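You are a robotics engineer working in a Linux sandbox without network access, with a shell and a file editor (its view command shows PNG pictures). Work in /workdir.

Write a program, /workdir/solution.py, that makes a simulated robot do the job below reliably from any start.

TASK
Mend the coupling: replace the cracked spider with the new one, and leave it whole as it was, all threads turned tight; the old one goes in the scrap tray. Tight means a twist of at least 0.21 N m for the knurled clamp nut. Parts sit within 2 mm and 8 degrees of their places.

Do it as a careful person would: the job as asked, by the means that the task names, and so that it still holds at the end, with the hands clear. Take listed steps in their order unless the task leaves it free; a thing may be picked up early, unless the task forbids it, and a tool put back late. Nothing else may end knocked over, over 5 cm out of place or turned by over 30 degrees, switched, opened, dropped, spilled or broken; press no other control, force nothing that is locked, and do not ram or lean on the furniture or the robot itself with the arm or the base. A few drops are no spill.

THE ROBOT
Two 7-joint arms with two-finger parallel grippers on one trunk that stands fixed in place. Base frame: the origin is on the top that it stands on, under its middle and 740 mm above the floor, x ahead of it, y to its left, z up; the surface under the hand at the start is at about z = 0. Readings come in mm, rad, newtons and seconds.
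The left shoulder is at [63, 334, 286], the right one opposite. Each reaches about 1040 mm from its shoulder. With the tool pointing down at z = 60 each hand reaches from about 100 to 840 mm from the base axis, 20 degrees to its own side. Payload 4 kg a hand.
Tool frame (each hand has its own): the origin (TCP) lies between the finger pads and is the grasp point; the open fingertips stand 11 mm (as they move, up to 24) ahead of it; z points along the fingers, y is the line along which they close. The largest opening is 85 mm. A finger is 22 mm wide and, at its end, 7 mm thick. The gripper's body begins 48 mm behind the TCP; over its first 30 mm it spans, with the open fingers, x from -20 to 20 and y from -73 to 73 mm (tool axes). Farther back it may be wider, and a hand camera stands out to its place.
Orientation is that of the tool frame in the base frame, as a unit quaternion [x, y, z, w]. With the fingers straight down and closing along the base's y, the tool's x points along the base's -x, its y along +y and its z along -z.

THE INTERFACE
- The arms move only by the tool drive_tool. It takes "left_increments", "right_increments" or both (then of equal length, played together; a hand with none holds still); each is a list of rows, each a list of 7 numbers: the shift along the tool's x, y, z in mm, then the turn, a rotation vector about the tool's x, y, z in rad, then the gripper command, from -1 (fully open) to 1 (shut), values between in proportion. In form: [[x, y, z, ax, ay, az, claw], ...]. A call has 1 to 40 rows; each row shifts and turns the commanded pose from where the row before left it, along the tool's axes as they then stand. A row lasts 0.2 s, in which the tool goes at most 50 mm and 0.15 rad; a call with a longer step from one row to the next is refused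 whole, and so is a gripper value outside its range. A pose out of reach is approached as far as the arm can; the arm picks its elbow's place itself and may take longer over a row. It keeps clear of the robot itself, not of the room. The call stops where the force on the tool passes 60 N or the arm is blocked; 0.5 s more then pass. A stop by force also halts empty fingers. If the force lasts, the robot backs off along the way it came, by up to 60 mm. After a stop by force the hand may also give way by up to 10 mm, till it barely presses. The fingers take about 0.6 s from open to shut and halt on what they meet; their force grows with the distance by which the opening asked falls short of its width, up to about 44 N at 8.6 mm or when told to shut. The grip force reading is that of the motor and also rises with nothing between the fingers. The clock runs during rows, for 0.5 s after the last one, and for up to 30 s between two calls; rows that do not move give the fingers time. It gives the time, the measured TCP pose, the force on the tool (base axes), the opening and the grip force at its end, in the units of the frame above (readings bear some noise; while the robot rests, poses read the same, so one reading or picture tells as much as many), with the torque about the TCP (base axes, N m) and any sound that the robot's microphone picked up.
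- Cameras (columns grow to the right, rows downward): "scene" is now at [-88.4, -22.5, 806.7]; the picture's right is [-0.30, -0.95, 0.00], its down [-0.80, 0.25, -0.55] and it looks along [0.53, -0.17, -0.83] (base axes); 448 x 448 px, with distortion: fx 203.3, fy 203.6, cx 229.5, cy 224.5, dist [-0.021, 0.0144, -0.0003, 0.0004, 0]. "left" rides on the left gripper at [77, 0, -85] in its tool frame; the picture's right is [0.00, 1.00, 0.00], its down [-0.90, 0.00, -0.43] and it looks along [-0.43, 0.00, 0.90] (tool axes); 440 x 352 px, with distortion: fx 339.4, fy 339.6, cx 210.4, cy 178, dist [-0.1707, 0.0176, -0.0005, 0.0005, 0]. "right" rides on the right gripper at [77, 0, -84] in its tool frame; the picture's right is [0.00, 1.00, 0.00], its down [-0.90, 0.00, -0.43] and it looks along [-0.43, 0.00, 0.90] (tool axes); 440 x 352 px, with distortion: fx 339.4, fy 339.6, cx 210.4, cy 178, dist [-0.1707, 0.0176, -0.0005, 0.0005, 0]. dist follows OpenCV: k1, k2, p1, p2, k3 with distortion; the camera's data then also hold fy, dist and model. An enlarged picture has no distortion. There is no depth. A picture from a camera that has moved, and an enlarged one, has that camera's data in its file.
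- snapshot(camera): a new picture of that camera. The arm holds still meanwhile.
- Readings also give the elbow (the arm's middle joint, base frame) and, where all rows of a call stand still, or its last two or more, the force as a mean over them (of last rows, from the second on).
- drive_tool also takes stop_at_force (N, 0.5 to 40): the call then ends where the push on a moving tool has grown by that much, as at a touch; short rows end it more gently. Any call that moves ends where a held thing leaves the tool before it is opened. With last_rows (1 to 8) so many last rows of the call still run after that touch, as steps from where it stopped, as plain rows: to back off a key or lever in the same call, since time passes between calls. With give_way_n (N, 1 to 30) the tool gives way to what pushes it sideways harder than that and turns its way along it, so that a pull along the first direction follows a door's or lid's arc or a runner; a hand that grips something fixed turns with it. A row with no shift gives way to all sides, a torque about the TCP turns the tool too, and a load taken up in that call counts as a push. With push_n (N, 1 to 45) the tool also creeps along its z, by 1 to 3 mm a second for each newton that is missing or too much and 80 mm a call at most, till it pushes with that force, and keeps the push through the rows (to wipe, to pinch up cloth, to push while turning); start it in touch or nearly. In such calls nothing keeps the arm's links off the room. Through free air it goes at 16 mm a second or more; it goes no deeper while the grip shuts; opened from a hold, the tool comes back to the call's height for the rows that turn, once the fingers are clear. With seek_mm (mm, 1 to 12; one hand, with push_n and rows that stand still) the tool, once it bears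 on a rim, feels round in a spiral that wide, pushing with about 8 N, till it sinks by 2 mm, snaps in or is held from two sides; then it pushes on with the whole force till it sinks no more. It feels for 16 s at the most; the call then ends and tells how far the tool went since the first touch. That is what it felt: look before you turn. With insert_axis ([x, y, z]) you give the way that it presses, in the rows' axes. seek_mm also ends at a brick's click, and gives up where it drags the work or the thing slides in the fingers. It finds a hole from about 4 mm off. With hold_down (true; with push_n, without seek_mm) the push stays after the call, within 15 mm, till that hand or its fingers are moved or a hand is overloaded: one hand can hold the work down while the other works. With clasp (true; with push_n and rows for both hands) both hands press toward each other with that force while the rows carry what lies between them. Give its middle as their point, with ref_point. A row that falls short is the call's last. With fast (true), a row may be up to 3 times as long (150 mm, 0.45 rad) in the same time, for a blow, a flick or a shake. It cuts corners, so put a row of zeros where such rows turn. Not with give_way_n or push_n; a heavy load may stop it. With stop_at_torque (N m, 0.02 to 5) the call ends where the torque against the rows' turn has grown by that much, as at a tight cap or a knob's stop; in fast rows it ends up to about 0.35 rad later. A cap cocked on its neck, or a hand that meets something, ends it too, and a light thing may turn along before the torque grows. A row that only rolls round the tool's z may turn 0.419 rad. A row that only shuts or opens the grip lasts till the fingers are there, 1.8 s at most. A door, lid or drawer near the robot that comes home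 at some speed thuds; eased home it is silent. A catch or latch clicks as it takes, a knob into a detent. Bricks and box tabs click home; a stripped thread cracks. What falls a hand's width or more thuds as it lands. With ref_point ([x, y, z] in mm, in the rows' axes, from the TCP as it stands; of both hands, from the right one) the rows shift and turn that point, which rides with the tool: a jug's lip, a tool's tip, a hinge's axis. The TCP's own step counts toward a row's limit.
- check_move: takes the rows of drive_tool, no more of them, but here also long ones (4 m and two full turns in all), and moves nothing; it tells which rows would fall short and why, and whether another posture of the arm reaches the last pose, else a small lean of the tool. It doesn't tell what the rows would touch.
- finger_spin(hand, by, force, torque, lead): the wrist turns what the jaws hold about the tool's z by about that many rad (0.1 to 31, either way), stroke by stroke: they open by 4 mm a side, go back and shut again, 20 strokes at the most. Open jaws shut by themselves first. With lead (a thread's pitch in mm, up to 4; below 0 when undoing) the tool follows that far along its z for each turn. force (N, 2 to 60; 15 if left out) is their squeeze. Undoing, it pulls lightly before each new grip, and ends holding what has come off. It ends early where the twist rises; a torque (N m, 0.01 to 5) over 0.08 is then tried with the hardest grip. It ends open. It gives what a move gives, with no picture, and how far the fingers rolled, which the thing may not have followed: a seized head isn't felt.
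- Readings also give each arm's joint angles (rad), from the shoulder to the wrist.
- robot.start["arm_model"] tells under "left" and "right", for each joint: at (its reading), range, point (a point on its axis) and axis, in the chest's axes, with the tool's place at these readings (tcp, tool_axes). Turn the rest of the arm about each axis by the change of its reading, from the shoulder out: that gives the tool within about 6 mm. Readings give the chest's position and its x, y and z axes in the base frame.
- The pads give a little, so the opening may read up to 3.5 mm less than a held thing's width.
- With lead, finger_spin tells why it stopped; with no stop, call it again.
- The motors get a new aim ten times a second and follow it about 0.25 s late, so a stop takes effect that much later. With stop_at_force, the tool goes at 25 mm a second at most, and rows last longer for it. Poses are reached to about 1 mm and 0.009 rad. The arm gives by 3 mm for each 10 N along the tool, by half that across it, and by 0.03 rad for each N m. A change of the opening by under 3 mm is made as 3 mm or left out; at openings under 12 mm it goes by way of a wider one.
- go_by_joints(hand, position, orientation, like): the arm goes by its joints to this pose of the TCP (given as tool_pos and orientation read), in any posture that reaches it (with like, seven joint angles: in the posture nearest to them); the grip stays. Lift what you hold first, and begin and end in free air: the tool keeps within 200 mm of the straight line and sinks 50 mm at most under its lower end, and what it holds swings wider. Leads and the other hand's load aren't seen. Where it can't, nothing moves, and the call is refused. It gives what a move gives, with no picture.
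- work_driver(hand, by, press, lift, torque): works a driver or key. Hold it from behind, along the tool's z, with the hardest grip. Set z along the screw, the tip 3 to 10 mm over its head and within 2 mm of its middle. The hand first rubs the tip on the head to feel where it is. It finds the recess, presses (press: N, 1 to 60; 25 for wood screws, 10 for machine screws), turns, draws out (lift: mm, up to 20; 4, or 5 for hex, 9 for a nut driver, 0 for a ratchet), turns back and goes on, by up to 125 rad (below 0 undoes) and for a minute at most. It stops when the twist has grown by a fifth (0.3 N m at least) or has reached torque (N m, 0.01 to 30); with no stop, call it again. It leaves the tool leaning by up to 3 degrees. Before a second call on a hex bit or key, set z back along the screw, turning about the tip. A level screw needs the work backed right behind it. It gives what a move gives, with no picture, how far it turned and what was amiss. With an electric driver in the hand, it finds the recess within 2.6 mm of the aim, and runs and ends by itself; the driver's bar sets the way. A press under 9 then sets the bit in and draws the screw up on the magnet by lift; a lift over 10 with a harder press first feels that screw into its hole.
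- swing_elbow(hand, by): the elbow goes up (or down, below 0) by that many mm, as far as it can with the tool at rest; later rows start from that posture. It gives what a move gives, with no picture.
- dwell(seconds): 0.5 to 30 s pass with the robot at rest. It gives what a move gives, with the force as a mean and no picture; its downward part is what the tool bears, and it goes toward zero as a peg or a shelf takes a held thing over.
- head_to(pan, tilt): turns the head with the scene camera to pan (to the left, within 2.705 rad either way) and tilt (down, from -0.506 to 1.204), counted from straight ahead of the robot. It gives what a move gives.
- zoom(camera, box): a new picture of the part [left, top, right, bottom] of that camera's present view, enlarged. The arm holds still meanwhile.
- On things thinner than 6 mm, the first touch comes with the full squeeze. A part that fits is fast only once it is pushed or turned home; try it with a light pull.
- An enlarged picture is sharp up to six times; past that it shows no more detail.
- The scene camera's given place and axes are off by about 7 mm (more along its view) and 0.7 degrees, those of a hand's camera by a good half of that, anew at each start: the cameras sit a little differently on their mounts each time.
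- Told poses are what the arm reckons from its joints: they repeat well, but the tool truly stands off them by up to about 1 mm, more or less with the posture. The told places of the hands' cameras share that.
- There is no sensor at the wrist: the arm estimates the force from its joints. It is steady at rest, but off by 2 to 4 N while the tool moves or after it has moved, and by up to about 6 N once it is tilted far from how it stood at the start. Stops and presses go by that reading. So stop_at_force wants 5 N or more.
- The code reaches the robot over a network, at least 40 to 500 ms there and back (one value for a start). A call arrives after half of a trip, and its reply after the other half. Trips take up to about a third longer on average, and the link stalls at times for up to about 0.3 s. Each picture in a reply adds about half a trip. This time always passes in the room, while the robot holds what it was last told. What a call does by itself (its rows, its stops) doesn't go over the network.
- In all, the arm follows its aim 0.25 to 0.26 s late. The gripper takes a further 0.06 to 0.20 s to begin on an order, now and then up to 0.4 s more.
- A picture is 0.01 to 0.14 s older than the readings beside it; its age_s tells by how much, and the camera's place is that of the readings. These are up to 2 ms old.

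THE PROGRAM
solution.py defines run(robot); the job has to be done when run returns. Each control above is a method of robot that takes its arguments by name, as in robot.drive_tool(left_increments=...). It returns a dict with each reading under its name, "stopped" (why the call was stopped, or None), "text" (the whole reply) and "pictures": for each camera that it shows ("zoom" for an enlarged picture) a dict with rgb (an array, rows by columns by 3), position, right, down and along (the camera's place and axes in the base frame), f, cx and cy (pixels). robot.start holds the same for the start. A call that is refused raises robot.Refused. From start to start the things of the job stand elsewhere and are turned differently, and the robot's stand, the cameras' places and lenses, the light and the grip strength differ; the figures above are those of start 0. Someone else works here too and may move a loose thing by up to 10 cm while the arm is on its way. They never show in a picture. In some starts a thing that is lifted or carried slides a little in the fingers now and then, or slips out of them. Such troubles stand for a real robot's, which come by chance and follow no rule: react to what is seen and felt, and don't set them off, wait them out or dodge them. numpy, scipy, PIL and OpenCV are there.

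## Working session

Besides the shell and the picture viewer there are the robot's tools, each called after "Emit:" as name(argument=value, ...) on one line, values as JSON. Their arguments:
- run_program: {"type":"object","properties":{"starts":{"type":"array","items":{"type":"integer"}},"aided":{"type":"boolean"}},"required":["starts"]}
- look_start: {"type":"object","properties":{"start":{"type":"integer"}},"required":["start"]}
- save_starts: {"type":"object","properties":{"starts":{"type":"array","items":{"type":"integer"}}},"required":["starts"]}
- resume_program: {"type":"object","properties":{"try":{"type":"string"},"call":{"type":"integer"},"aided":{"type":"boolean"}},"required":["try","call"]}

Start 0 reads:
clock: 0.0
left_tool_pos: [460.0, -12.8, 375.5]
left_orientation: [0.0, 1.0, -0.001, 0.001]
left_force: [-0.1, -0.1, 0.0]
left_ft_torque: [0.01, -0.01, 0.0]
left_width: 85.1
left_finger_force: 0.0
left_joint angles: [0.609, 0.545, -0.206, 0.915, 0.106, 1.689, 2.368]
left_elbow: [241.2, 209.7, 646.0]
right_tool_pos: [450.8, -552.1, 324.0]
right_orientation: [0.001, 1.0, 0.0, 0.0]
right_force: [0.0, 0.1, 0.1]
right_ft_torque: [-0.01, 0.0, 0.0]
right_width: 85.1
right_finger_force: 0.1
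right_joint angles: [-0.138, 0.358, 0.564, 1.407, -0.19, 1.429, -2.443]
right_elbow: [208.1, -357.0, 678.9]
chest position: [0.1, 0.1, 285.8]
chest axes: [[1.0, -0.0004, 0.0], [0.0004, 1.0, 0.0], [0.0, 0.0, 1.0]]
head pan, tilt: [-0.305, 0.986]
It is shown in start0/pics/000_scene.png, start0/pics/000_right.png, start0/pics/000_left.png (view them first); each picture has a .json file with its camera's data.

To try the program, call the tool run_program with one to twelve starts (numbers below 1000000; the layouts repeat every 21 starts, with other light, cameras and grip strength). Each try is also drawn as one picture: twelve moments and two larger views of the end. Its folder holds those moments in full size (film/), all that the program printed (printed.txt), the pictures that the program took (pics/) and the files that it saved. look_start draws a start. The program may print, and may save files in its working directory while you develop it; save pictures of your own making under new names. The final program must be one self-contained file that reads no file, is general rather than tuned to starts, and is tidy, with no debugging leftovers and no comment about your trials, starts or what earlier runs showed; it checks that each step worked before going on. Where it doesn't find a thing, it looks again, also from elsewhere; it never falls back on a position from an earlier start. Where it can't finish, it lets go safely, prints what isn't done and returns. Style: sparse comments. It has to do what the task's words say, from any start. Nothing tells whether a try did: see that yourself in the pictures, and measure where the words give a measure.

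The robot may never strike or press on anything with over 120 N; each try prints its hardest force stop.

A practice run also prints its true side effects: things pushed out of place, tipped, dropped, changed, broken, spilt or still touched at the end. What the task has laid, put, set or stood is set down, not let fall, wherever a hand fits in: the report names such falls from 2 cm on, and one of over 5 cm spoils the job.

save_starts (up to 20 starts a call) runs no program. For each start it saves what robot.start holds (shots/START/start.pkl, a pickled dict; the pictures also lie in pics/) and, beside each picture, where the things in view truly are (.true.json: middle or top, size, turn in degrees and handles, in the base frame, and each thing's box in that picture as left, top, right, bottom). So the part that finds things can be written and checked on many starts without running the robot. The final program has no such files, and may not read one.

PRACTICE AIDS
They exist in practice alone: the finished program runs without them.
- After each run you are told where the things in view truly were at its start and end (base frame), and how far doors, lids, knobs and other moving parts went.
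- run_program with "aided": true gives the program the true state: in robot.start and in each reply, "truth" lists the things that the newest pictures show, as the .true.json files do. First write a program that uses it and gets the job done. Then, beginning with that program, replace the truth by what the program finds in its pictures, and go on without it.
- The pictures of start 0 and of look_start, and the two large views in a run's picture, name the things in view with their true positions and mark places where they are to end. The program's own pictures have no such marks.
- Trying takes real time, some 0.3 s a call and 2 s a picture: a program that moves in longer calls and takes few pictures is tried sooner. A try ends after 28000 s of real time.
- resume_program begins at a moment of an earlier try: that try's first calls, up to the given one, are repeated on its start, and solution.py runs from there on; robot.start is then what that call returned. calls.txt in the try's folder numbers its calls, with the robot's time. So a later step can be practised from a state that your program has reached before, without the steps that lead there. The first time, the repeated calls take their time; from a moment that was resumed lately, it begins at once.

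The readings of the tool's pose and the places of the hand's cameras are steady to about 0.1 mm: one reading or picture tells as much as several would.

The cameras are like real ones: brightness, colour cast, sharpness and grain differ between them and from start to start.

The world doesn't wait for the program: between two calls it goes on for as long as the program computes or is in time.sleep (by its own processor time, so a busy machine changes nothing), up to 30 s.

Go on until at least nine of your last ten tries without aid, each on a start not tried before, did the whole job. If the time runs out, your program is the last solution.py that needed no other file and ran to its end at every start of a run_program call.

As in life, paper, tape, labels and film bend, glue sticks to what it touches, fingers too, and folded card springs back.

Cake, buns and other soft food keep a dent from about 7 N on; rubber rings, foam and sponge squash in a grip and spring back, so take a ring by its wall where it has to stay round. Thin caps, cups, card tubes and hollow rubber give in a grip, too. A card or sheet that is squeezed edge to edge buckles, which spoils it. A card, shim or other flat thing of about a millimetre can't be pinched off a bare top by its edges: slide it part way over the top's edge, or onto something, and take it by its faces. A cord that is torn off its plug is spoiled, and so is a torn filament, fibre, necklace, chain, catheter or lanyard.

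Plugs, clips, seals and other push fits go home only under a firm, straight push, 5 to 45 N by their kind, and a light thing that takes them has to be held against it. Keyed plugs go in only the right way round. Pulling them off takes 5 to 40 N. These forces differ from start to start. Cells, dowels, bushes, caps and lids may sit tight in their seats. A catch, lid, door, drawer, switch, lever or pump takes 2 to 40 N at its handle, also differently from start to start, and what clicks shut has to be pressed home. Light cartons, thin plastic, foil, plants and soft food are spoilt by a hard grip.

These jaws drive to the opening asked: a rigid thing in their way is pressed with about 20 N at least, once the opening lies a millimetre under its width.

```bash
cd /workdir; ls -laR . | head -50; for f in start0/pics/*.json; do echo $f; cat $f; echo; done; nproc; free -g; python3 -V
```

```text
.:
total 16
drwxr-xr-x  4 agent agent 4096 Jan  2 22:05 .
drwxr-xr-x 22 root  root  4096 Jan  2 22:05 ..
drwxr-xr-x  2 agent agent 4096 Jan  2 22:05 pics
drwxr-xr-x  3 agent agent 4096 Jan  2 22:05 start0

./pics:
total 8
drwxr-xr-x 2 agent agent 4096 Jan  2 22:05 .
drwxr-xr-x 4 agent agent 4096 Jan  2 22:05 ..

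./start0:
total 12
drwxr-xr-x 3 agent agent 4096 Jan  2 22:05 .
drwxr-xr-x 4 agent agent 4096 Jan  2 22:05 ..
drwxr-xr-x 2 agent agent 4096 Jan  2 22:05 pics

./start0/pics:
total 760
drwxr-xr-x 2 agent agent   4096 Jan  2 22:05 .
drwxr-xr-x 3 agent agent   4096 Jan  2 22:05 ..
-rw-r--r-- 1 agent agent    268 Jan  1  1970 000_left.json
-rw-r--r-- 1 agent agent 241218 Jan  1  1970 000_left.png
-rw-r--r-- 1 agent agent    271 Jan  1  1970 000_right.json
-rw-r--r-- 1 agent agent 234607 Jan  1  1970 000_right.png
-rw-r--r-- 1 agent agent    273 Jan  1  1970 000_scene.json
-rw-r--r-- 1 agent agent 277467 Jan  1  1970 000_scene.png
start0/pics/000_left.json
{"position": [383.4, -13.7, 460.7], "right": [0.001, 1.0, 0.0005], "down": [0.9026, -0.0012, 0.4305], "along": [0.4305, -0.0, -0.9026], "f": 339.4, "cx": 210.4, "cy": 178.0, "fy": 339.6, "dist": [-0.1707, 0.0176, -0.0005, 0.0005, 0], "model": "radial", "age_s": 0.047}
start0/pics/000_right.json
{"position": [374.5, -551.4, 410.3], "right": [0.002, 1.0, 0.0015], "down": [0.9025, -0.0024, 0.4305], "along": [0.4305, 0.0005, -0.9025], "f": 339.4, "cx": 210.4, "cy": 178.0, "fy": 339.6, "dist": [-0.1707, 0.0176, -0.0005, 0.0005, 0], "model": "radial", "age_s": 0.053}
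start0/pics/000_scene.json
{"position": [-88.4, -22.5, 806.7], "right": [-0.3007, -0.9537, 0.0], "down": [-0.7951, 0.2507, -0.5522], "along": [0.5266, -0.166, -0.8337], "f": 203.3, "cx": 229.5, "cy": 224.5, "fy": 203.6, "dist": [-0.021, 0.0144, -0.0003, 0.0004, 0], "model": "radial", "age_s": 0.024}
2
               total        used        free      shared  buff/cache   available
Mem:               3           0           3           0           0           3
Swap:              0           0           0
Python 3.13.15
```

View /workdir/start0/pics/000_scene.png

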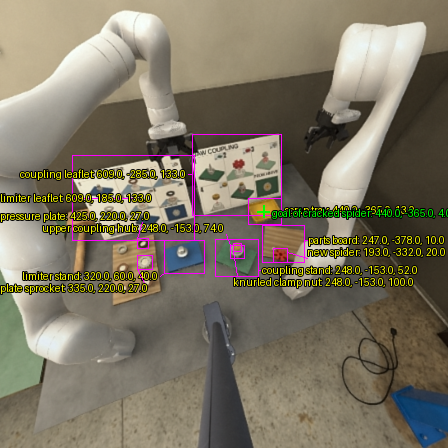

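View /workdir/start0/pics/000_right.png

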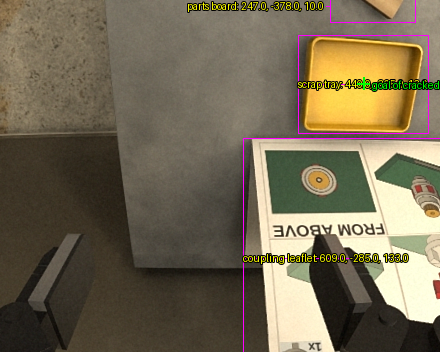

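View /workdir/start0/pics/000_left.png

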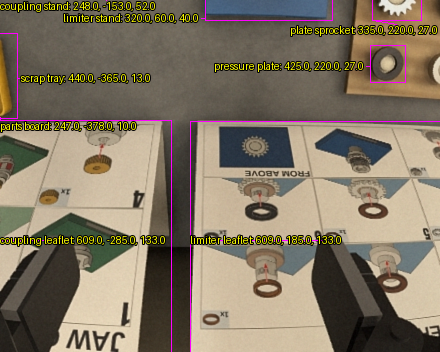

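Emit:
save_starts(starts=[0,1,2,3,4,5,6,7,8,9,10,11,12,13,14,15,16,17,18,19])

```text
shots/0: start.pkl, pics/000_scene.true.json, pics/000_right.true.json, pics/000_left.true.json
shots/1: start.pkl, pics/000_scene.true.json, pics/000_right.true.json, pics/000_left.true.json
shots/2: start.pkl, pics/000_scene.true.json, pics/000_right.true.json, pics/000_left.true.json
shots/3: start.pkl, pics/000_scene.true.json, pics/000_right.true.json, pics/000_left.true.json
shots/4: start.pkl, pics/000_scene.true.json, pics/000_right.true.json, pics/000_left.true.json
shots/5: start.pkl, pics/000_scene.true.json, pics/000_right.true.json, pics/000_left.true.json
shots/6: start.pkl, pics/000_scene.true.json, pics/000_right.true.json, pics/000_left.true.json
shots/7: start.pkl, pics/000_scene.true.json, pics/000_right.true.json, pics/000_left.true.json
shots/8: start.pkl, pics/000_scene.true.json, pics/000_right.true.json, pics/000_left.true.json
shots/9: start.pkl, pics/000_scene.true.json, pics/000_right.true.json, pics/000_left.true.json
shots/10: start.pkl, pics/000_scene.true.json, pics/000_right.true.json, pics/000_left.true.json
shots/11: start.pkl, pics/000_scene.true.json, pics/000_right.true.json, pics/000_left.true.json
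shots/12: start.pkl, pics/000_scene.true.json, pics/000_right.true.json, pics/000_left.true.json
shots/13: start.pkl, pics/000_scene.true.json, pics/000_right.true.json, pics/000_left.true.json
shots/14: start.pkl, pics/000_scene.true.json, pics/000_right.true.json, pics/000_left.true.json
shots/15: start.pkl, pics/000_scene.true.json, pics/000_right.true.json, pics/000_left.true.json
shots/16: start.pkl, pics/000_scene.true.json, pics/000_right.true.json, pics/000_left.true.json
shots/17: start.pkl, pics/000_scene.true.json, pics/000_right.true.json, pics/000_left.true.json
shots/18: start.pkl, pics/000_scene.true.json, pics/000_right.true.json, pics/000_left.true.json
shots/19: start.pkl, pics/000_scene.true.json, pics/000_right.true.json, pics/000_left.true.json
```

```bash
cd /workdir; ls -R shots | head -30; cat shots/0/pics/*scene*.true.json
```

```text
shots:
0
1
10
11
12
13
14
15
16
17
18
19
2
3
4
5
6
7
8
9

shots/0:
pics
start.pkl

shots/0/pics:
000_left.json
000_left.png
000_left.true.json
{"time_s": 0.0, "things": [{"name": "coupling stand", "centre": [248.0, -153.0, 52.0], "size": [150.0, 110.0, 103.0], "yaw": -133.0, "tilt": 0, "foot_top_z": [0.0, 103.0], "box": [215, 239, 258, 276]}, {"name": "new spider", "centre": [193.0, -332.0, 20.0], "size": [54.0, 56.0, 16.0], "yaw": 23.0, "tilt": 0, "foot_top_z": [12.0, 28.0], "box": [273, 248, 287, 262]}, {"name": "upper coupling hub", "centre": [248.0, -153.0, 74.0], "size": [54.0, 54.0, 35.0], "yaw": -73.0, "tilt": 0, "foot_top_z": [57.0, 92.0], "box": [230, 245, 244, 258]}, {"name": "knurled clamp nut", "centre": [248.0, -153.0, 100.0], "size": [32.0, 32.0, 17.0], "yaw": -133.0, "tilt": 0, "foot_top_z": [92.0, 109.0], "box": [233, 243, 241, 251]}, {"name": "scrap", "top": [440.0, -365.0, 4.0], "size": [134.0, 104.0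], "yaw": -90.0}, {"name": "scrap tray", "centre": [440.0, -365.0, 13.0], "size": [140.0, 110.0, 25.0], "yaw": -90.0, "tilt": 0, "foot_top_z": [0.0, 25.0], "box": [248, 198, 281, 224]}, {"name": "limiter leaflet", "centre": [609.0, 185.0, 133.0], "size": [420.0, 193.0, 265.0], "yaw": -90.0, "tilt": 0, "foot_top_z": [0.0, 265.0], "box": [72, 155, 194, 240]}, {"name": "coupling leaflet", "centre": [609.0, -285.0, 133.0], "size": [420.0, 193.0, 265.0], "yaw": -90.0, "tilt": 0, "foot_top_z": [0.0, 265.0], "box": [192, 134, 281, 215]}, {"name": "limiter stand", "centre": [320.0, 60.0, 40.0], "size": [150.0, 110.0, 79.0], "yaw": -90.0, "tilt": 0, "foot_top_z": [0.0, 79.0], "box": [164, 240, 204, 273]}, {"name": "parts board", "centre": [247.0, -378.0, 10.0], "size": [180.0, 160.0, 20.0], "yaw": -117.0, "tilt": 0, "foot_top_z": [0.0, 20.0], "box": [262, 225, 304, 262]}, {"name": "pressure plate", "centre": [425.0, 220.0, 27.0], "size": [44.0, 44.0, 6.0], "yaw": -55.0, "tilt": 0, "foot_top_z": [24.0, 30.0], "box": [137, 238, 148, 248]}, {"name": "plate sprocket", "centre": [335.0, 220.0, 27.0], "size": [59.0, 58.0, 6.0], "yaw": -90.0, "tilt": 0, "foot_top_z": [24.0, 30.0], "box": [137, 255, 152, 269]}]}
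```

```bash
cd /workdir; cat > /tmp/a.py <<'E'
import json,pickle
import numpy as np
for s in range(20):
    t=json.load(open(f'shots/{s}/pics/000_scene.true.json'))['things']
    d={x['name']:x for x in t}
    st=pickle.load(open(f'shots/{s}/start.pkl','rb'))
    print(s, ' | '.join(f"{n[:9]} {d[n]['centre']} {d[n]['yaw']}" if n in d else n+' NONE' for n in ['coupling stand','upper coupling hub','new spider','scrap tray','parts board','coupling leaflet']))
    print('    ',st['left_tool_pos'],st['right_tool_pos'],st['head pan, tilt'],st['chest position'], [n for n in d if n not in ['coupling stand','upper coupling hub','new spider','scrap tray','parts board','coupling leaflet','knurled clamp nut','scrap']])
st=pickle.load(open(f'shots/0/start.pkl','rb'))
for k,v in st.items():
    if k!='pictures': print(k,':',v)
print({k:{a:(b if a!='rgb' else b.shape) for a,b in v.items()} for k,v in st['pictures'].items()})
E
python3 /tmp/a.py
python3 - <<'E'
from PIL import Image
im=Image.new('RGB',(448*4,448*3))
for s in range(12):
    im.paste(Image.open(f'/workdir/shots/{s}/pics/000_scene.png'),((s%4)*448,(s//4)*448))
im.save('/tmp/m.png')
E
```

```text
0 coupling  [248.0, -153.0, 52.0] -133.0 | upper cou [248.0, -153.0, 74.0] -73.0 | new spide [193.0, -332.0, 20.0] 23.0 | scrap tra [440.0, -365.0, 13.0] -90.0 | parts boa [247.0, -378.0, 10.0] -117.0 | coupling  [609.0, -285.0, 133.0] -90.0
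     [460.0, -12.8, 375.5] [450.8, -552.1, 324.0] [-0.305, 0.986] [0.1, 0.1, 285.8] ['limiter leaflet', 'limiter stand', 'pressure plate', 'plate sprocket']
1 coupling  [245.0, -145.0, 52.0] -143.0 | upper cou [245.0, -145.0, 74.0] -83.0 | new spide [268.0, -331.0, 20.0] -171.0 | scrap tra [440.0, -365.0, 13.0] -90.0 | parts boa [254.0, -361.0, 10.0] -103.0 | coupling  [609.0, -343.0, 133.0] -91.0
     [458.5, -29.6, 394.1] [403.6, -476.7, 330.8] [-0.325, 1.178] [-0.0, 0.1, 285.8] ['cracked spider', 'limiter leaflet', 'limiter stand', 'pressure plate']
2 coupling  [281.0, -189.0, 52.0] -77.0 | upper cou [281.0, -189.0, 74.0] -17.0 | new spide [264.0, -335.0, 20.0] 157.0 | scrap tra [390.0, -415.0, 13.0] -90.0 | parts boa [225.0, -402.0, 10.0] -91.0 | coupling  [563.0, -327.0, 133.0] -90.0
     [452.7, -80.1, 357.8] [345.7, -523.6, 373.2] [-0.475, 1.136] [-0.1, 0.1, 286.0] ['cracked spider', 'limiter leaflet', 'limiter stand', 'pressure plate', 'plate sprocket']
3 coupling  [249.0, -148.0, 52.0] -47.0 | upper cou [249.0, -148.0, 74.0] 13.0 | new spide [189.0, -309.0, 20.0] -45.0 | scrap tra [440.0, -365.0, 13.0] -90.0 | parts boa [273.0, -364.0, 10.0] -79.0 | coupling  [609.0, -285.0, 133.0] -90.0
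     [458.0, -36.6, 394.0] [428.9, -594.0, 338.6] [-0.365, 1.044] [-0.1, -0.2, 285.8] ['cracked spider', 'limiter leaflet', 'limiter stand', 'pressure plate']
4 coupling  [371.0, -155.0, 52.0] -115.0 | upper cou [371.0, -155.0, 74.0] -55.0 | new spide [209.0, -443.0, 20.0] -88.0 | scrap tra [440.0, -365.0, 13.0] -90.0 | parts boa [259.0, -412.0, 10.0] -77.0 | coupling  [612.0, -288.0, 133.0] -89.0
     [458.7, -30.7, 393.9] [449.5, -519.4, 304.9] [-0.374, 0.908] [0.0, -0.0, 285.9] ['cracked spider', 'limiter leaflet', 'limiter stand', 'pressure plate']
5 coupling  [351.0, -157.0, 52.0] -152.0 | upper cou [351.0, -157.0, 74.0] -92.0 | new spide [169.0, -347.0, 20.0] -109.0 | scrap tra [440.0, -365.0, 13.0] -90.0 | parts boa [247.0, -403.0, 10.0] -91.0 | coupling  [609.0, -285.0, 133.0] -90.0
     [457.4, -48.1, 365.2] [406.1, -488.7, 380.8] [-0.513, 0.836] [-0.1, -0.1, 285.8] ['cracked spider', 'limiter stand', 'limiter leaflet', 'pressure plate', 'plate sprocket']
6 coupling  [175.0, -146.0, 52.0] -117.0 | upper cou [175.0, -146.0, 74.0] -57.0 | new spide [341.0, -239.0, 8.0] 11.0 | scrap tra [440.0, -365.0, 13.0] -90.0 | parts boa [275.0, -365.0, 10.0] -90.0 | coupling  [614.0, -328.0, 133.0] -91.0
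     [452.8, -80.9, 302.4] [419.1, -467.7, 362.4] [-0.529, 1.096] [-0.0, -0.0, 285.7] ['limiter stand', 'limiter leaflet', 'pressure plate', 'plate sprocket']
7 coupling  [359.0, -157.0, 52.0] -38.0 | upper cou [359.0, -157.0, 74.0] 22.0 | new spide [233.0, -407.0, 20.0] 52.0 | scrap tra [440.0, -365.0, 13.0] -90.0 | parts boa [250.0, -407.0, 10.0] -59.0 | coupling  [609.0, -285.0, 133.0] -90.0
     [539.8, -63.0, 300.8] [431.0, -455.4, 346.2] [-0.515, 1.065] [-0.1, 0.0, 285.8] ['cracked spider', 'limiter leaflet', 'limiter stand', 'pressure plate', 'plate sprocket']
8 coupling  [191.0, 16.0, 52.0] -133.0 | upper cou [191.0, 16.0, 74.0] -73.0 | new spide [345.0, 45.0, 8.0] 12.0 | scrap tra [390.0, -215.0, 13.0] -90.0 | parts boa [285.0, 415.0, 14.0] -90.0 | coupling  [559.0, -135.0, 133.0] -90.0
     [428.9, 165.3, 315.8] [446.5, -310.3, 313.9] [-0.339, 0.981] [0.2, 0.1, 285.7] ['limiter leaflet', 'limiter stand', 'pressure plate', 'plate sprocket', 'knurled adjusting nut', 'friction lining']
9 coupling  [160.0, -54.0, 52.0] -87.0 | upper cou [160.0, -54.0, 74.0] -27.0 | new spide [404.0, -6.0, 8.0] 47.0 | scrap tra [440.0, -265.0, 13.0] -90.0 | parts boa [275.0, -265.0, 10.0] -90.0 | coupling  [610.0, -206.0, 133.0] -89.0
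     [543.0, -5.1, 295.4] [429.7, -456.4, 375.7] [-0.195, 1.105] [-0.2, 0.1, 285.8] ['limiter leaflet', 'limiter stand', 'pressure plate']
10 coupling  [347.0, 98.0, 52.0] -115.0 | upper cou [347.0, 98.0, 74.0] -55.0 | new spide [352.0, -166.0, 20.0] -39.0 | scrap tra [172.0, 86.0, 13.0] -105.0 | parts boa [346.0, -137.0, 10.0] -90.0 | coupling  [552.0, -51.0, 133.0] -93.0
     [419.1, 190.2, 312.7] [435.5, -147.3, 304.1] [0.185, 1.068] [0.1, 0.0, 285.8] ['cracked spider', 'limiter stand', 'limiter leaflet', 'pressure plate', 'plate sprocket']
11 coupling  [156.0, 92.0, 52.0] -80.0 | upper cou [156.0, 92.0, 74.0] -20.0 | new spide [213.0, -157.0, 20.0] 113.0 | scrap tra [352.0, 111.0, 13.0] 62.0 | parts boa [285.0, 515.0, 14.0] -90.0 | coupling  [559.0, -14.0, 133.0] -90.0
     [471.4, 268.9, 289.7] [453.6, -79.8, 286.3] [0.056, 1.136] [-0.0, 0.1, 285.8] ['limiter leaflet', 'limiter stand', 'pressure plate', 'plate sprocket', 'knurled adjusting nut', 'friction lining']
12 coupling  [370.0, -155.0, 52.0] -34.0 | upper cou [370.0, -155.0, 74.0] 26.0 | new spide [218.0, -372.0, 20.0] 144.0 | scrap tra [440.0, -365.0, 13.0] -90.0 | parts board NONE | coupling  [609.0, -285.0, 133.0] -90.0
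     [453.4, -77.7, 341.9] [433.1, -453.7, 389.6] [-0.56, 0.852] [0.1, -0.1, 285.9] ['cracked spider', 'limiter stand', 'limiter leaflet', 'pressure plate', 'plate sprocket']
13 coupling  [404.0, -124.0, 52.0] -97.0 | upper cou [404.0, -124.0, 74.0] -37.0 | new spide [330.0, -321.0, 20.0] 135.0 | scrap tra [440.0, -365.0, 13.0] -90.0 | parts boa [246.0, -352.0, 10.0] -117.0 | coupling  [610.0, -289.0, 133.0] -90.0
     [457.9, -42.5, 391.5] [348.8, -482.4, 376.7] [-0.297, 0.977] [-0.0, -0.0, 285.8] ['cracked spider', 'limiter leaflet', 'limiter stand']
14 coupling  [125.0, -142.0, 52.0] -149.0 | upper cou [125.0, -142.0, 74.0] -89.0 | new spide [354.0, -155.0, 8.0] -122.0 | scrap tra [390.0, -365.0, 13.0] -90.0 | parts boa [225.0, -365.0, 10.0] -90.0 | coupling  [564.0, -277.0, 133.0] -90.0
     [542.2, -33.6, 292.6] [438.1, -578.4, 284.5] [-0.471, 1.065] [-0.1, 0.1, 285.6] ['limiter leaflet', 'limiter stand', 'pressure plate', 'plate sprocket']
15 coupling  [300.0, -156.0, 52.0] -98.0 | upper cou [300.0, -156.0, 74.0] -38.0 | new spide [158.0, -310.0, 16.0] -167.0 | scrap tra [440.0, -365.0, 13.0] -90.0 | parts boa [253.0, -396.0, 10.0] -89.0 | coupling  [613.0, -273.0, 133.0] -89.0
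     [459.5, -24.5, 366.2] [438.4, -460.0, 303.3] [-0.579, 0.867] [0.0, -0.1, 285.7] ['limiter leaflet', 'limiter stand', 'pressure plate', 'plate sprocket']
16 coupling  [312.0, -172.0, 52.0] -24.0 | upper cou [312.0, -172.0, 74.0] 36.0 | new spide [216.0, -422.0, 20.0] 142.0 | scrap tra [440.0, -365.0, 13.0] -90.0 | parts boa [271.0, -387.0, 10.0] -82.0 | coupling  [609.0, -266.0, 133.0] -91.0
     [459.8, -4.5, 366.9] [442.9, -480.0, 323.4] [-0.377, 0.979] [-0.1, 0.0, 285.8] ['cracked spider', 'limiter leaflet', 'limiter stand', 'pressure plate', 'plate sprocket']
17 coupling  [286.0, -176.0, 52.0] -129.0 | upper cou [286.0, -176.0, 74.0] -69.0 | new spide [276.0, -326.0, 20.0] -65.0 | scrap tra [390.0, -415.0, 13.0] -90.0 | parts boa [226.0, -417.0, 10.0] -86.0 | coupling  [559.0, -335.0, 133.0] -90.0
     [459.0, -33.7, 361.5] [379.7, -539.4, 371.4] [-0.342, 1.019] [-0.1, 0.1, 285.8] ['limiter leaflet', 'limiter stand', 'pressure plate', 'plate sprocket']
18 coupling  [186.0, 110.0, 52.0] -102.0 | upper cou [186.0, 110.0, 74.0] -42.0 | new spide [236.0, -134.0, 17.0] 79.0 | scrap tra [335.0, 107.0, 13.0] 90.0 | parts boa [322.0, -162.0, 10.0] -98.0 | coupling  [543.0, -80.0, 133.0] -93.0
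     [321.6, 194.1, 378.3] [362.2, -102.5, 352.3] [0.211, 1.028] [0.1, 0.1, 285.8] ['cracked spider', 'limiter stand', 'limiter leaflet', 'plate sprocket', 'pressure plate']
19 coupling  [265.0, -147.0, 52.0] -89.0 | upper cou [265.0, -147.0, 74.0] -29.0 | new spide [409.0, -139.0, 8.0] 7.0 | scrap tra [440.0, -365.0, 13.0] -90.0 | parts boa [275.0, -365.0, 10.0] -90.0 | coupling  [609.0, -285.0, 133.0] -90.0
     [455.0, -68.6, 393.8] [408.9, -564.5, 315.7] [-0.593, 1.147] [-0.1, 0.1, 285.7] ['limiter stand', 'limiter leaflet']
stopped : None
text : clock: 0.0
left_tool_pos: [460.0, -12.8, 375.5]
left_orientation: [0.0, 1.0, -0.001, 0.001]
left_force: [-0.1, -0.1, 0.0]
left_ft_torque: [0.01, -0.01, 0.0]
left_width: 85.1
left_finger_force: 0.0
left_joint angles: [0.609, 0.545, -0.206, 0.915, 0.106, 1.689, 2.368]
left_elbow: [241.2, 209.7, 646.0]
right_tool_pos: [450.8, -552.1, 324.0]
right_orientation: [0.001, 1.0, 0.0, 0.0]
right_force: [0.0, 0.1, 0.1]
right_ft_torque: [-0.01, 0.0, 0.0]
right_width: 85.1
right_finger_force: 0.1
right_joint angles: [-0.138, 0.358, 0.564, 1.407, -0.19, 1.429, -2.443]
right_elbow: [208.1, -357.0, 678.9]
chest position: [0.1, 0.1, 285.8]
chest axes: [[1.0, -0.0004, 0.0], [0.0004, 1.0, 0.0], [0.0, 0.0, 1.0]]
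head pan, tilt: [-0.305, 0.986]
clock : 0.0
left_tool_pos : [460.0, -12.8, 375.5]
left_orientation : [0.0, 1.0, -0.001, 0.001]
left_force : [-0.1, -0.1, 0.0]
left_ft_torque : [0.01, -0.01, 0.0]
left_width : 85.1
left_finger_force : 0.0
left_joint angles : [0.609, 0.545, -0.206, 0.915, 0.106, 1.689, 2.368]
left_elbow : [241.2, 209.7, 646.0]
right_tool_pos : [450.8, -552.1, 324.0]
right_orientation : [0.001, 1.0, 0.0, 0.0]
right_force : [0.0, 0.1, 0.1]
right_ft_torque : [-0.01, 0.0, 0.0]
right_width : 85.1
right_finger_force : 0.1
right_joint angles : [-0.138, 0.358, 0.564, 1.407, -0.19, 1.429, -2.443]
right_elbow : [208.1, -357.0, 678.9]
chest position : [0.1, 0.1, 285.8]
chest axes : [[1.0, -0.0004, 0.0], [0.0004, 1.0, 0.0], [0.0, 0.0, 1.0]]
head pan, tilt : [-0.305, 0.986]
arm_model : {'left': {'at': [0.60929, 0.54454, -0.20525, 0.91403, 0.10629, 1.69018, 2.36911], 'range': [[-3.05433, 3.05433], [-2.19911, 2.19911], [-3.05433, 3.05433], [0.03491, 2.53073], [-3.05433, 3.05433], [-2.04204, 2.04204], [-3.05433, 3.05433]], 'point': [[60.0, 330.0, -128.3], [63.1, 334.4, 0.0], [156.1, 277.3, 180.0], [241.0, 210.4, 360.6], [384.7, 61.5, 386.4], [459.9, -12.0, 399.2], [459.9, -12.3, 231.7]], 'axis': [[0.0, 0.0, -1.0], [0.5723, 0.8201, 0.0], [0.4249, -0.2965, 0.8553], [0.7032, 0.7031, -0.1056], [0.7109, -0.6929, 0.1206], [0.698, 0.7161, -0.0003], [0.0009, -0.0012, -1.0]], 'slides': [False, False, False, False, False, False, False], 'tcp': [460.0, -12.5, 89.7], 'tool_axes': [[-1.0, 0.0, -0.0009], [0.0, 1.0, -0.0012], [0.0009, -0.0012, -1.0]]}, 'right': {'at': [-0.13753, 0.35814, 0.56287, 1.40674, -0.19042, 1.42995, -2.44416], 'range': [[-3.05433, 3.05433], [-2.19911, 2.19911], [-3.05433, 3.05433], [0.03491, 2.53073], [-3.05433, 3.05433], [-2.04204, 2.04204], [-3.05433, 3.05433]],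 'point': [[60.0, -330.0, -128.3], [59.3, -335.3, 0.0], [131.4, -351.7, 197.1], [208.4, -357.0, 392.9], [370.4, -484.7, 362.6], [450.9, -552.0, 347.8], [451.1, -551.9, 180.4]], 'axis': [[0.0, 0.0, 1.0], [0.1371, 0.9906, 0.0], [-0.3473, 0.0481, -0.9365], [0.611, 0.7692, -0.1871], [-0.7586, 0.6365, 0.1395], [0.6428, 0.766, 0.0002], [-0.0008, 0.0004, 1.0]], 'slides': [False, False, False, False, False, False, False], 'tcp': [451.2, -552.0, 38.3], 'tool_axes': [[-1.0, 0.0007, -0.0008], [0.0007, 1.0, -0.0004], [0.0008, -0.0004, -1.0]]}}
{'scene': {'position': array([-88.4, -22.5, 806.7]), 'right': array([-0.3007, -0.9537,  0.    ]), 'down': array([-0.7951,  0.2507, -0.5522]), 'along': array([ 0.5266, -0.166 , -0.8337]), 'f': 203.3, 'cx': 229.5, 'cy': 224.5, 'fy': 203.6, 'dist': array([-0.021 ,  0.0144, -0.0003,  0.0004,  0.    ]), 'model': 'radial', 'age_s': 0.024, 'rgb': (448, 448, 3)}, 'right': {'position': array([ 374.5, -551.4,  410.3]), 'right': array([0.002 , 1.    , 0.0015]), 'down': array([ 0.9025, -0.0024,  0.4305]), 'along': array([ 4.305e-01,  5.000e-04, -9.025e-01]), 'f': 339.4, 'cx': 210.4, 'cy': 178.0, 'fy': 339.6, 'dist': array([-0.1707,  0.0176, -0.0005,  0.0005,  0.    ]), 'model': 'radial', 'age_s': 0.053, 'rgb': (352, 440, 3)}, 'left': {'position': array([383.4, -13.7, 460.7]), 'right': array([1.e-03, 1.e+00, 5.e-04]), 'down': array([ 0.9026, -0.0012,  0.4305]), 'along': array([ 0.4305, -0.    , -0.9026]), 'f': 339.4, 'cx': 210.4, 'cy': 178.0, 'fy': 339.6, 'dist': array([-0.1707,  0.0176, -0.0005,  0.0005,  0.    ]), 'model': 'radial', 'age_s': 0.047, 'rgb': (352, 440, 3)}}
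```

View /tmp/m.png

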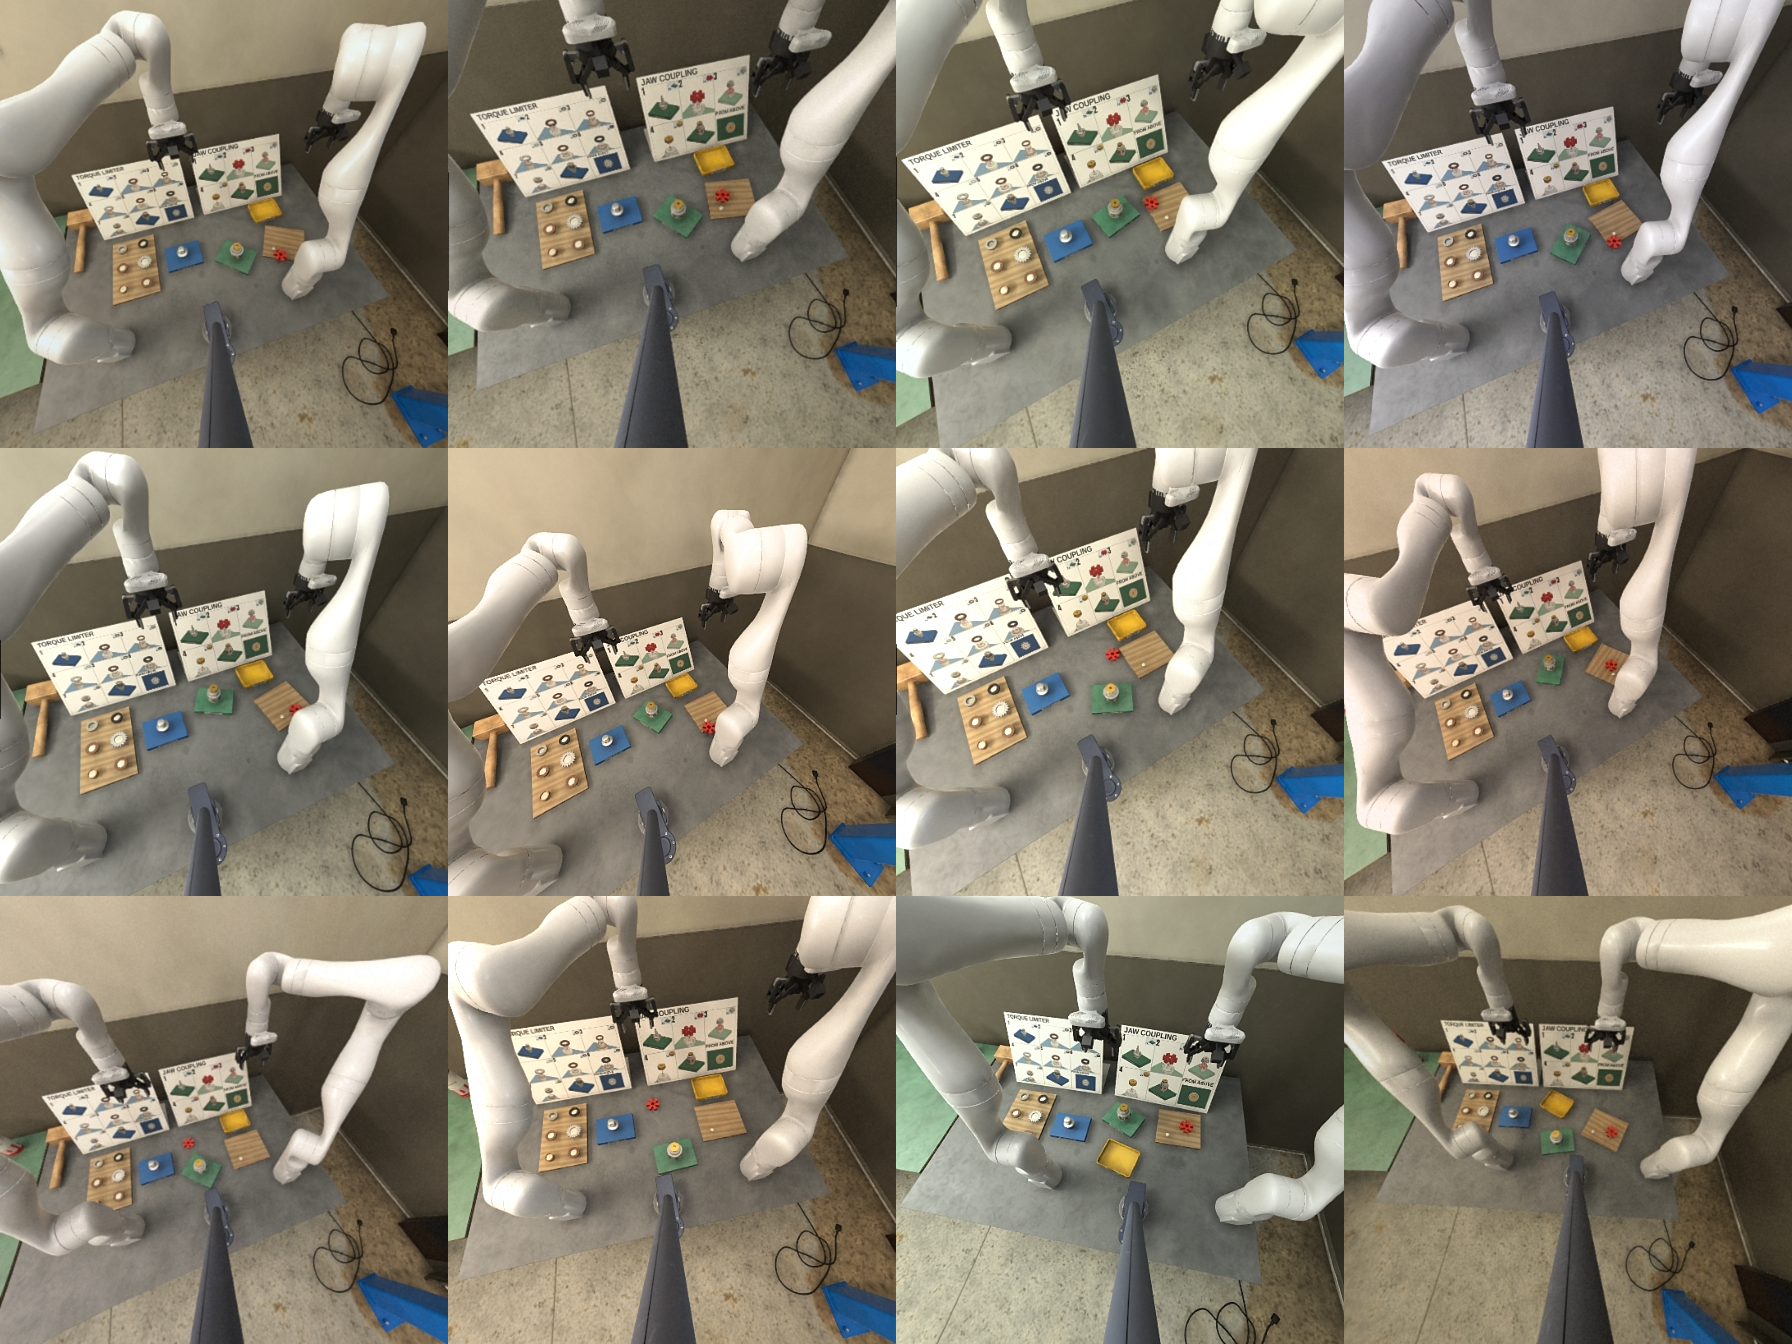

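```bash
cd /workdir; cat > lib0.py <<'E'
import numpy as np, pickle
from scipy.spatial.transform import Rotation as Rot
from PIL import Image
def Rdown(yaw, tilt=0.0):
    return Rot.from_euler('z',yaw).as_matrix()@Rot.from_euler('y',tilt).as_matrix()@np.diag([-1.,1,-1])
class H:
    def __init__(s,robot):
        s.r=robot; s.last=robot.start; s.grip={'left':-1,'right':-1}
    def pose(s,h):
        return np.array(s.last[h+'_tool_pos'],float),Rot.from_quat(s.last[h+'_orientation']).as_matrix()
    def call(s,name,**k):
        r=getattr(s.r,name)(**k)
        if 'clock' in r: s.last=r
        return r
    def move(s,h,p,R=None,grip=None,step=40,**k):
        p0,R0=s.pose(h)
        if R is None: R=R0
        if grip is not None: s.grip[h]=grip
        rv=Rot.from_matrix(R0.T@R).as_rotvec(); d=np.array(p)-p0
        n=int(max(1,np.ceil(np.linalg.norm(d)/step),np.ceil(np.linalg.norm(rv)/0.14)))
        rows=[];Rc=R0
        for i in range(n):
            rows.append([*map(float,Rc.T@d/n),*map(float,rv/n),s.grip[h]]); Rc=Rc@Rot.from_rotvec(rv/n).as_matrix()
        for i in range(0,n,40):
            r=s.call('drive_tool',**{h+'_increments':rows[i:i+40]},**k)
        return r
E
cat lib0.py > solution.py; cat >> solution.py <<'E'
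def run(robot):
    h=H(robot)
    r=h.call('zoom',camera='scene',box=[190,125,290,225]); print(r['text'])
    r=h.call('zoom',camera='scene',box=[205,220,280,295])
    r=h.call('zoom',camera='scene',box=[250,195,325,270])
    r=h.move('left',[400,250,380]); print(r['text'], r.keys(), r['pictures'].keys())
    r=h.move('right',[300,-250,330]); print(r['text'])
    r=h.move('right',[248,-153,200],Rdown(0)); print(r['text']); print(r.get('truth'))
    r=h.call('snapshot',camera='right')
    r=h.call('zoom',camera='right',box=[130,60,290,188]); print(r['text']); print({k:(v if k!='rgb' else v.shape) for k,v in r['pictures']['zoom'].items()})
    r=h.move('right',[220,-350,140],Rdown(0)); print(r['text'])
    r=h.call('snapshot',camera='right')
    r=h.move('right',[330,-290,260],Rdown(0,-0.6)); print(r['text'])
    r=h.call('snapshot',camera='right')
    r=h.move('right',[300,-180,200],Rdown(np.pi/2*0,0)); print(r['text'])
    r=h.move('right',[220,-153,120],Rdown(0,-0.0) ) if False else r
    r=h.move('right',[340,-153,170],Rdown(0,0.0) )
    r=h.call('snapshot',camera='right')
E
```

```text
(no output)
```

Emit:
run_program(starts=[0], aided=true)

```text
start 0: the program ran to its end; ended at 18 s after 15 calls; force stops 0; side effects: none; picture: runs/002_start0/film.png
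truly, at the start (base frame, mm): coupling stand middle [248.0, -153.0, 52.0], turned -133.0 degrees; new spider middle [193.0, -332.0, 20.0], turned 23.0 degrees; upper coupling hub middle [248.0, -153.0, 74.0], turned -73.0 degrees; knurled clamp nut middle [248.0, -153.0, 100.0], turned -133.0 degrees; scrap top [440.0, -365.0, 4.0], turned -90.0 degrees; scrap tray middle [440.0, -365.0, 13.0], turned -90.0 degrees; limiter leaflet middle [609.0, 185.0, 133.0], turned -90.0 degrees; coupling leaflet middle [609.0, -285.0, 133.0], turned -90.0 degrees; limiter stand middle [320.0, 60.0, 40.0], turned -90.0 degrees; parts board middle [247.0, -378.0, 10.0], turned -117.0 degrees; pressure plate middle [425.0, 220.0, 27.0], turned -55.0 degrees; plate sprocket middle [335.0, 220.0, 27.0], turned -90.0 degrees
truly, at the end (base frame, mm): coupling stand middle [248.0, -153.0, 52.0], turned -133.0 degrees; upper coupling hub middle [248.0, -153.0, 74.0], turned -73.0 degrees; knurled clamp nut middle [248.0, -153.0, 100.0], turned -133.0 degrees; cracked spider middle [248.0, -153.0, 62.0], turned -133.0 degrees; scrap top [440.0, -365.0, 4.0], turned -90.0 degrees; limiter stand middle [320.0, 60.0, 40.0], turned -90.0 degrees; scrap tray middle [440.0, -365.0, 13.0], turned -90.0 degrees; parts board middle [247.0, -378.0, 10.0], turned -117.0 degrees; coupling leaflet middle [609.0, -285.0, 133.0], turned -90.0 degrees; pressure plate middle [425.0, 220.0, 27.0], turned -55.0 degrees; plate sprocket middle [335.0, 220.0, 27.0], turned -90.0 degrees; friction lining middle [335.0, 310.0, 26.0], turned -90.0 degrees; limiter leaflet middle [609.0, 185.0, 133.0], turned -90.0 degrees; knurled adjusting nut middle [425.0, 310.0, 20.0], turned -90.0 degrees; parts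 board middle [335.0, 265.0, 14.0], turned -90.0 degrees; friction lining middle [245.0, 220.0, 26.0], turned -90.0 degrees
0, 380.2]
left_orientation: [0.0, 1.0, 0.0, 0.001]
left_force: [0.2, -0.8, -1.0]
left_ft_torque: [-0.02, 0.08, 0.0]
left_width: 85.1
left_finger_force: 0.0
left_joint angles: [0.113, 0.089, -0.129, 1.532, 0.01, 1.52, 2.899]
left_elbow: [97.1, 331.1, 704.9]
right_tool_pos: [223.1, -339.5, 143.8]
right_orientation: [-0.001, 1.0, 0.004, -0.003]
right_force: [-1.0, 0.9, -0.1]
right_ft_torque: [-0.22, 0.08, -0.15]
right_width: 85.1
right_finger_force: 0.1
right_joint angles: [-1.621, -0.201, -1.292, 2.531, -0.312, 0.7, -2.562]
right_elbow: [54.8, -240.1, 697.0]
right hand out of reach, approached as far as the arm can: row 6 (row 6: joint 4 at its end (1 is at the shoulder); short by 12.0 mm and 0.0 rad)
right joints allow a turn about the tool's z of: [1.571, -5.934]
chest position: [0.1, 0.1, 285.8]
chest axes: [[1.0, 0.0, 0.0], [0.0, 1.0, 0.0], [0.0, 0.0, 1.0]]
head pan, tilt: [-0.305, 0.986]
clock: 14.7
left_tool_pos: [400.5, 249.1, 380.1]
left_orientation: [0.0, 1.0, 0.0, 0.0]
left_force: [-0.1, -0.8, -1.0]
left_ft_torque: [-0.02, 0.05, -0.01]
left_width: 85.1
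left_finger_force: 0.0
left_joint angles: [0.113, 0.089, -0.129, 1.532, 0.01, 1.52, 2.899]
left_elbow: [97.1, 331.1, 704.9]
right_tool_pos: [330.4, -288.4, 260.8]
right_orientation: [0.0, 0.956, -0.002, 0.293]
right_force: [-1.0, 0.7, -2.3]
right_ft_torque: [0.07, -0.3, -0.1]
right_width: 85.1
right_finger_force: 0.0
right_joint angles: [-1.011, -0.665, -0.579, 2.48, -0.838, 0.824, -2.243]
right_elbow: [-85.1, -111.0, 615.0]
right joints allow a turn about the tool's z of: [1.745, -6.283]
chest position: [0.1, 0.1, 285.8]
chest axes: [[1.0, 0.0, 0.0], [0.0, 1.0, 0.0], [0.0, 0.0, 1.0]]
head pan, tilt: [-0.305, 0.986]
clock: 16.7
left_tool_pos: [400.5, 249.1, 380.2]
left_orientation: [0.0, 1.0, 0.0, 0.001]
left_force: [0.2, -0.8, -1.0]
left_ft_torque: [-0.02, 0.09, -0.01]
left_width: 85.1
left_finger_force: 0.0
left_joint angles: [0.113, 0.087, -0.129, 1.532, 0.01, 1.52, 2.899]
left_elbow: [97.1, 331.1, 704.9]
right_tool_pos: [299.1, -180.9, 198.3]
right_orientation: [-0.001, 1.0, 0.001, 0.001]
right_force: [-1.5, -0.4, -1.0]
right_ft_torque: [0.15, -0.08, -0.08]
right_width: 85.1
right_finger_force: 0.0
right_joint angles: [-1.482, -0.684, -1.363, 2.136, -0.709, 1.26, -2.707]
right_elbow: [26.1, -61.0, 607.9]
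right joints allow a turn about the tool's z of: [0.873, -6.283]
chest position: [0.1, 0.1, 285.8]
chest axes: [[1.0, 0.0, 0.0], [0.0, 1.0, 0.0], [0.0, 0.0, 1.0]]
head pan, tilt: [-0.305, 0.986]
```

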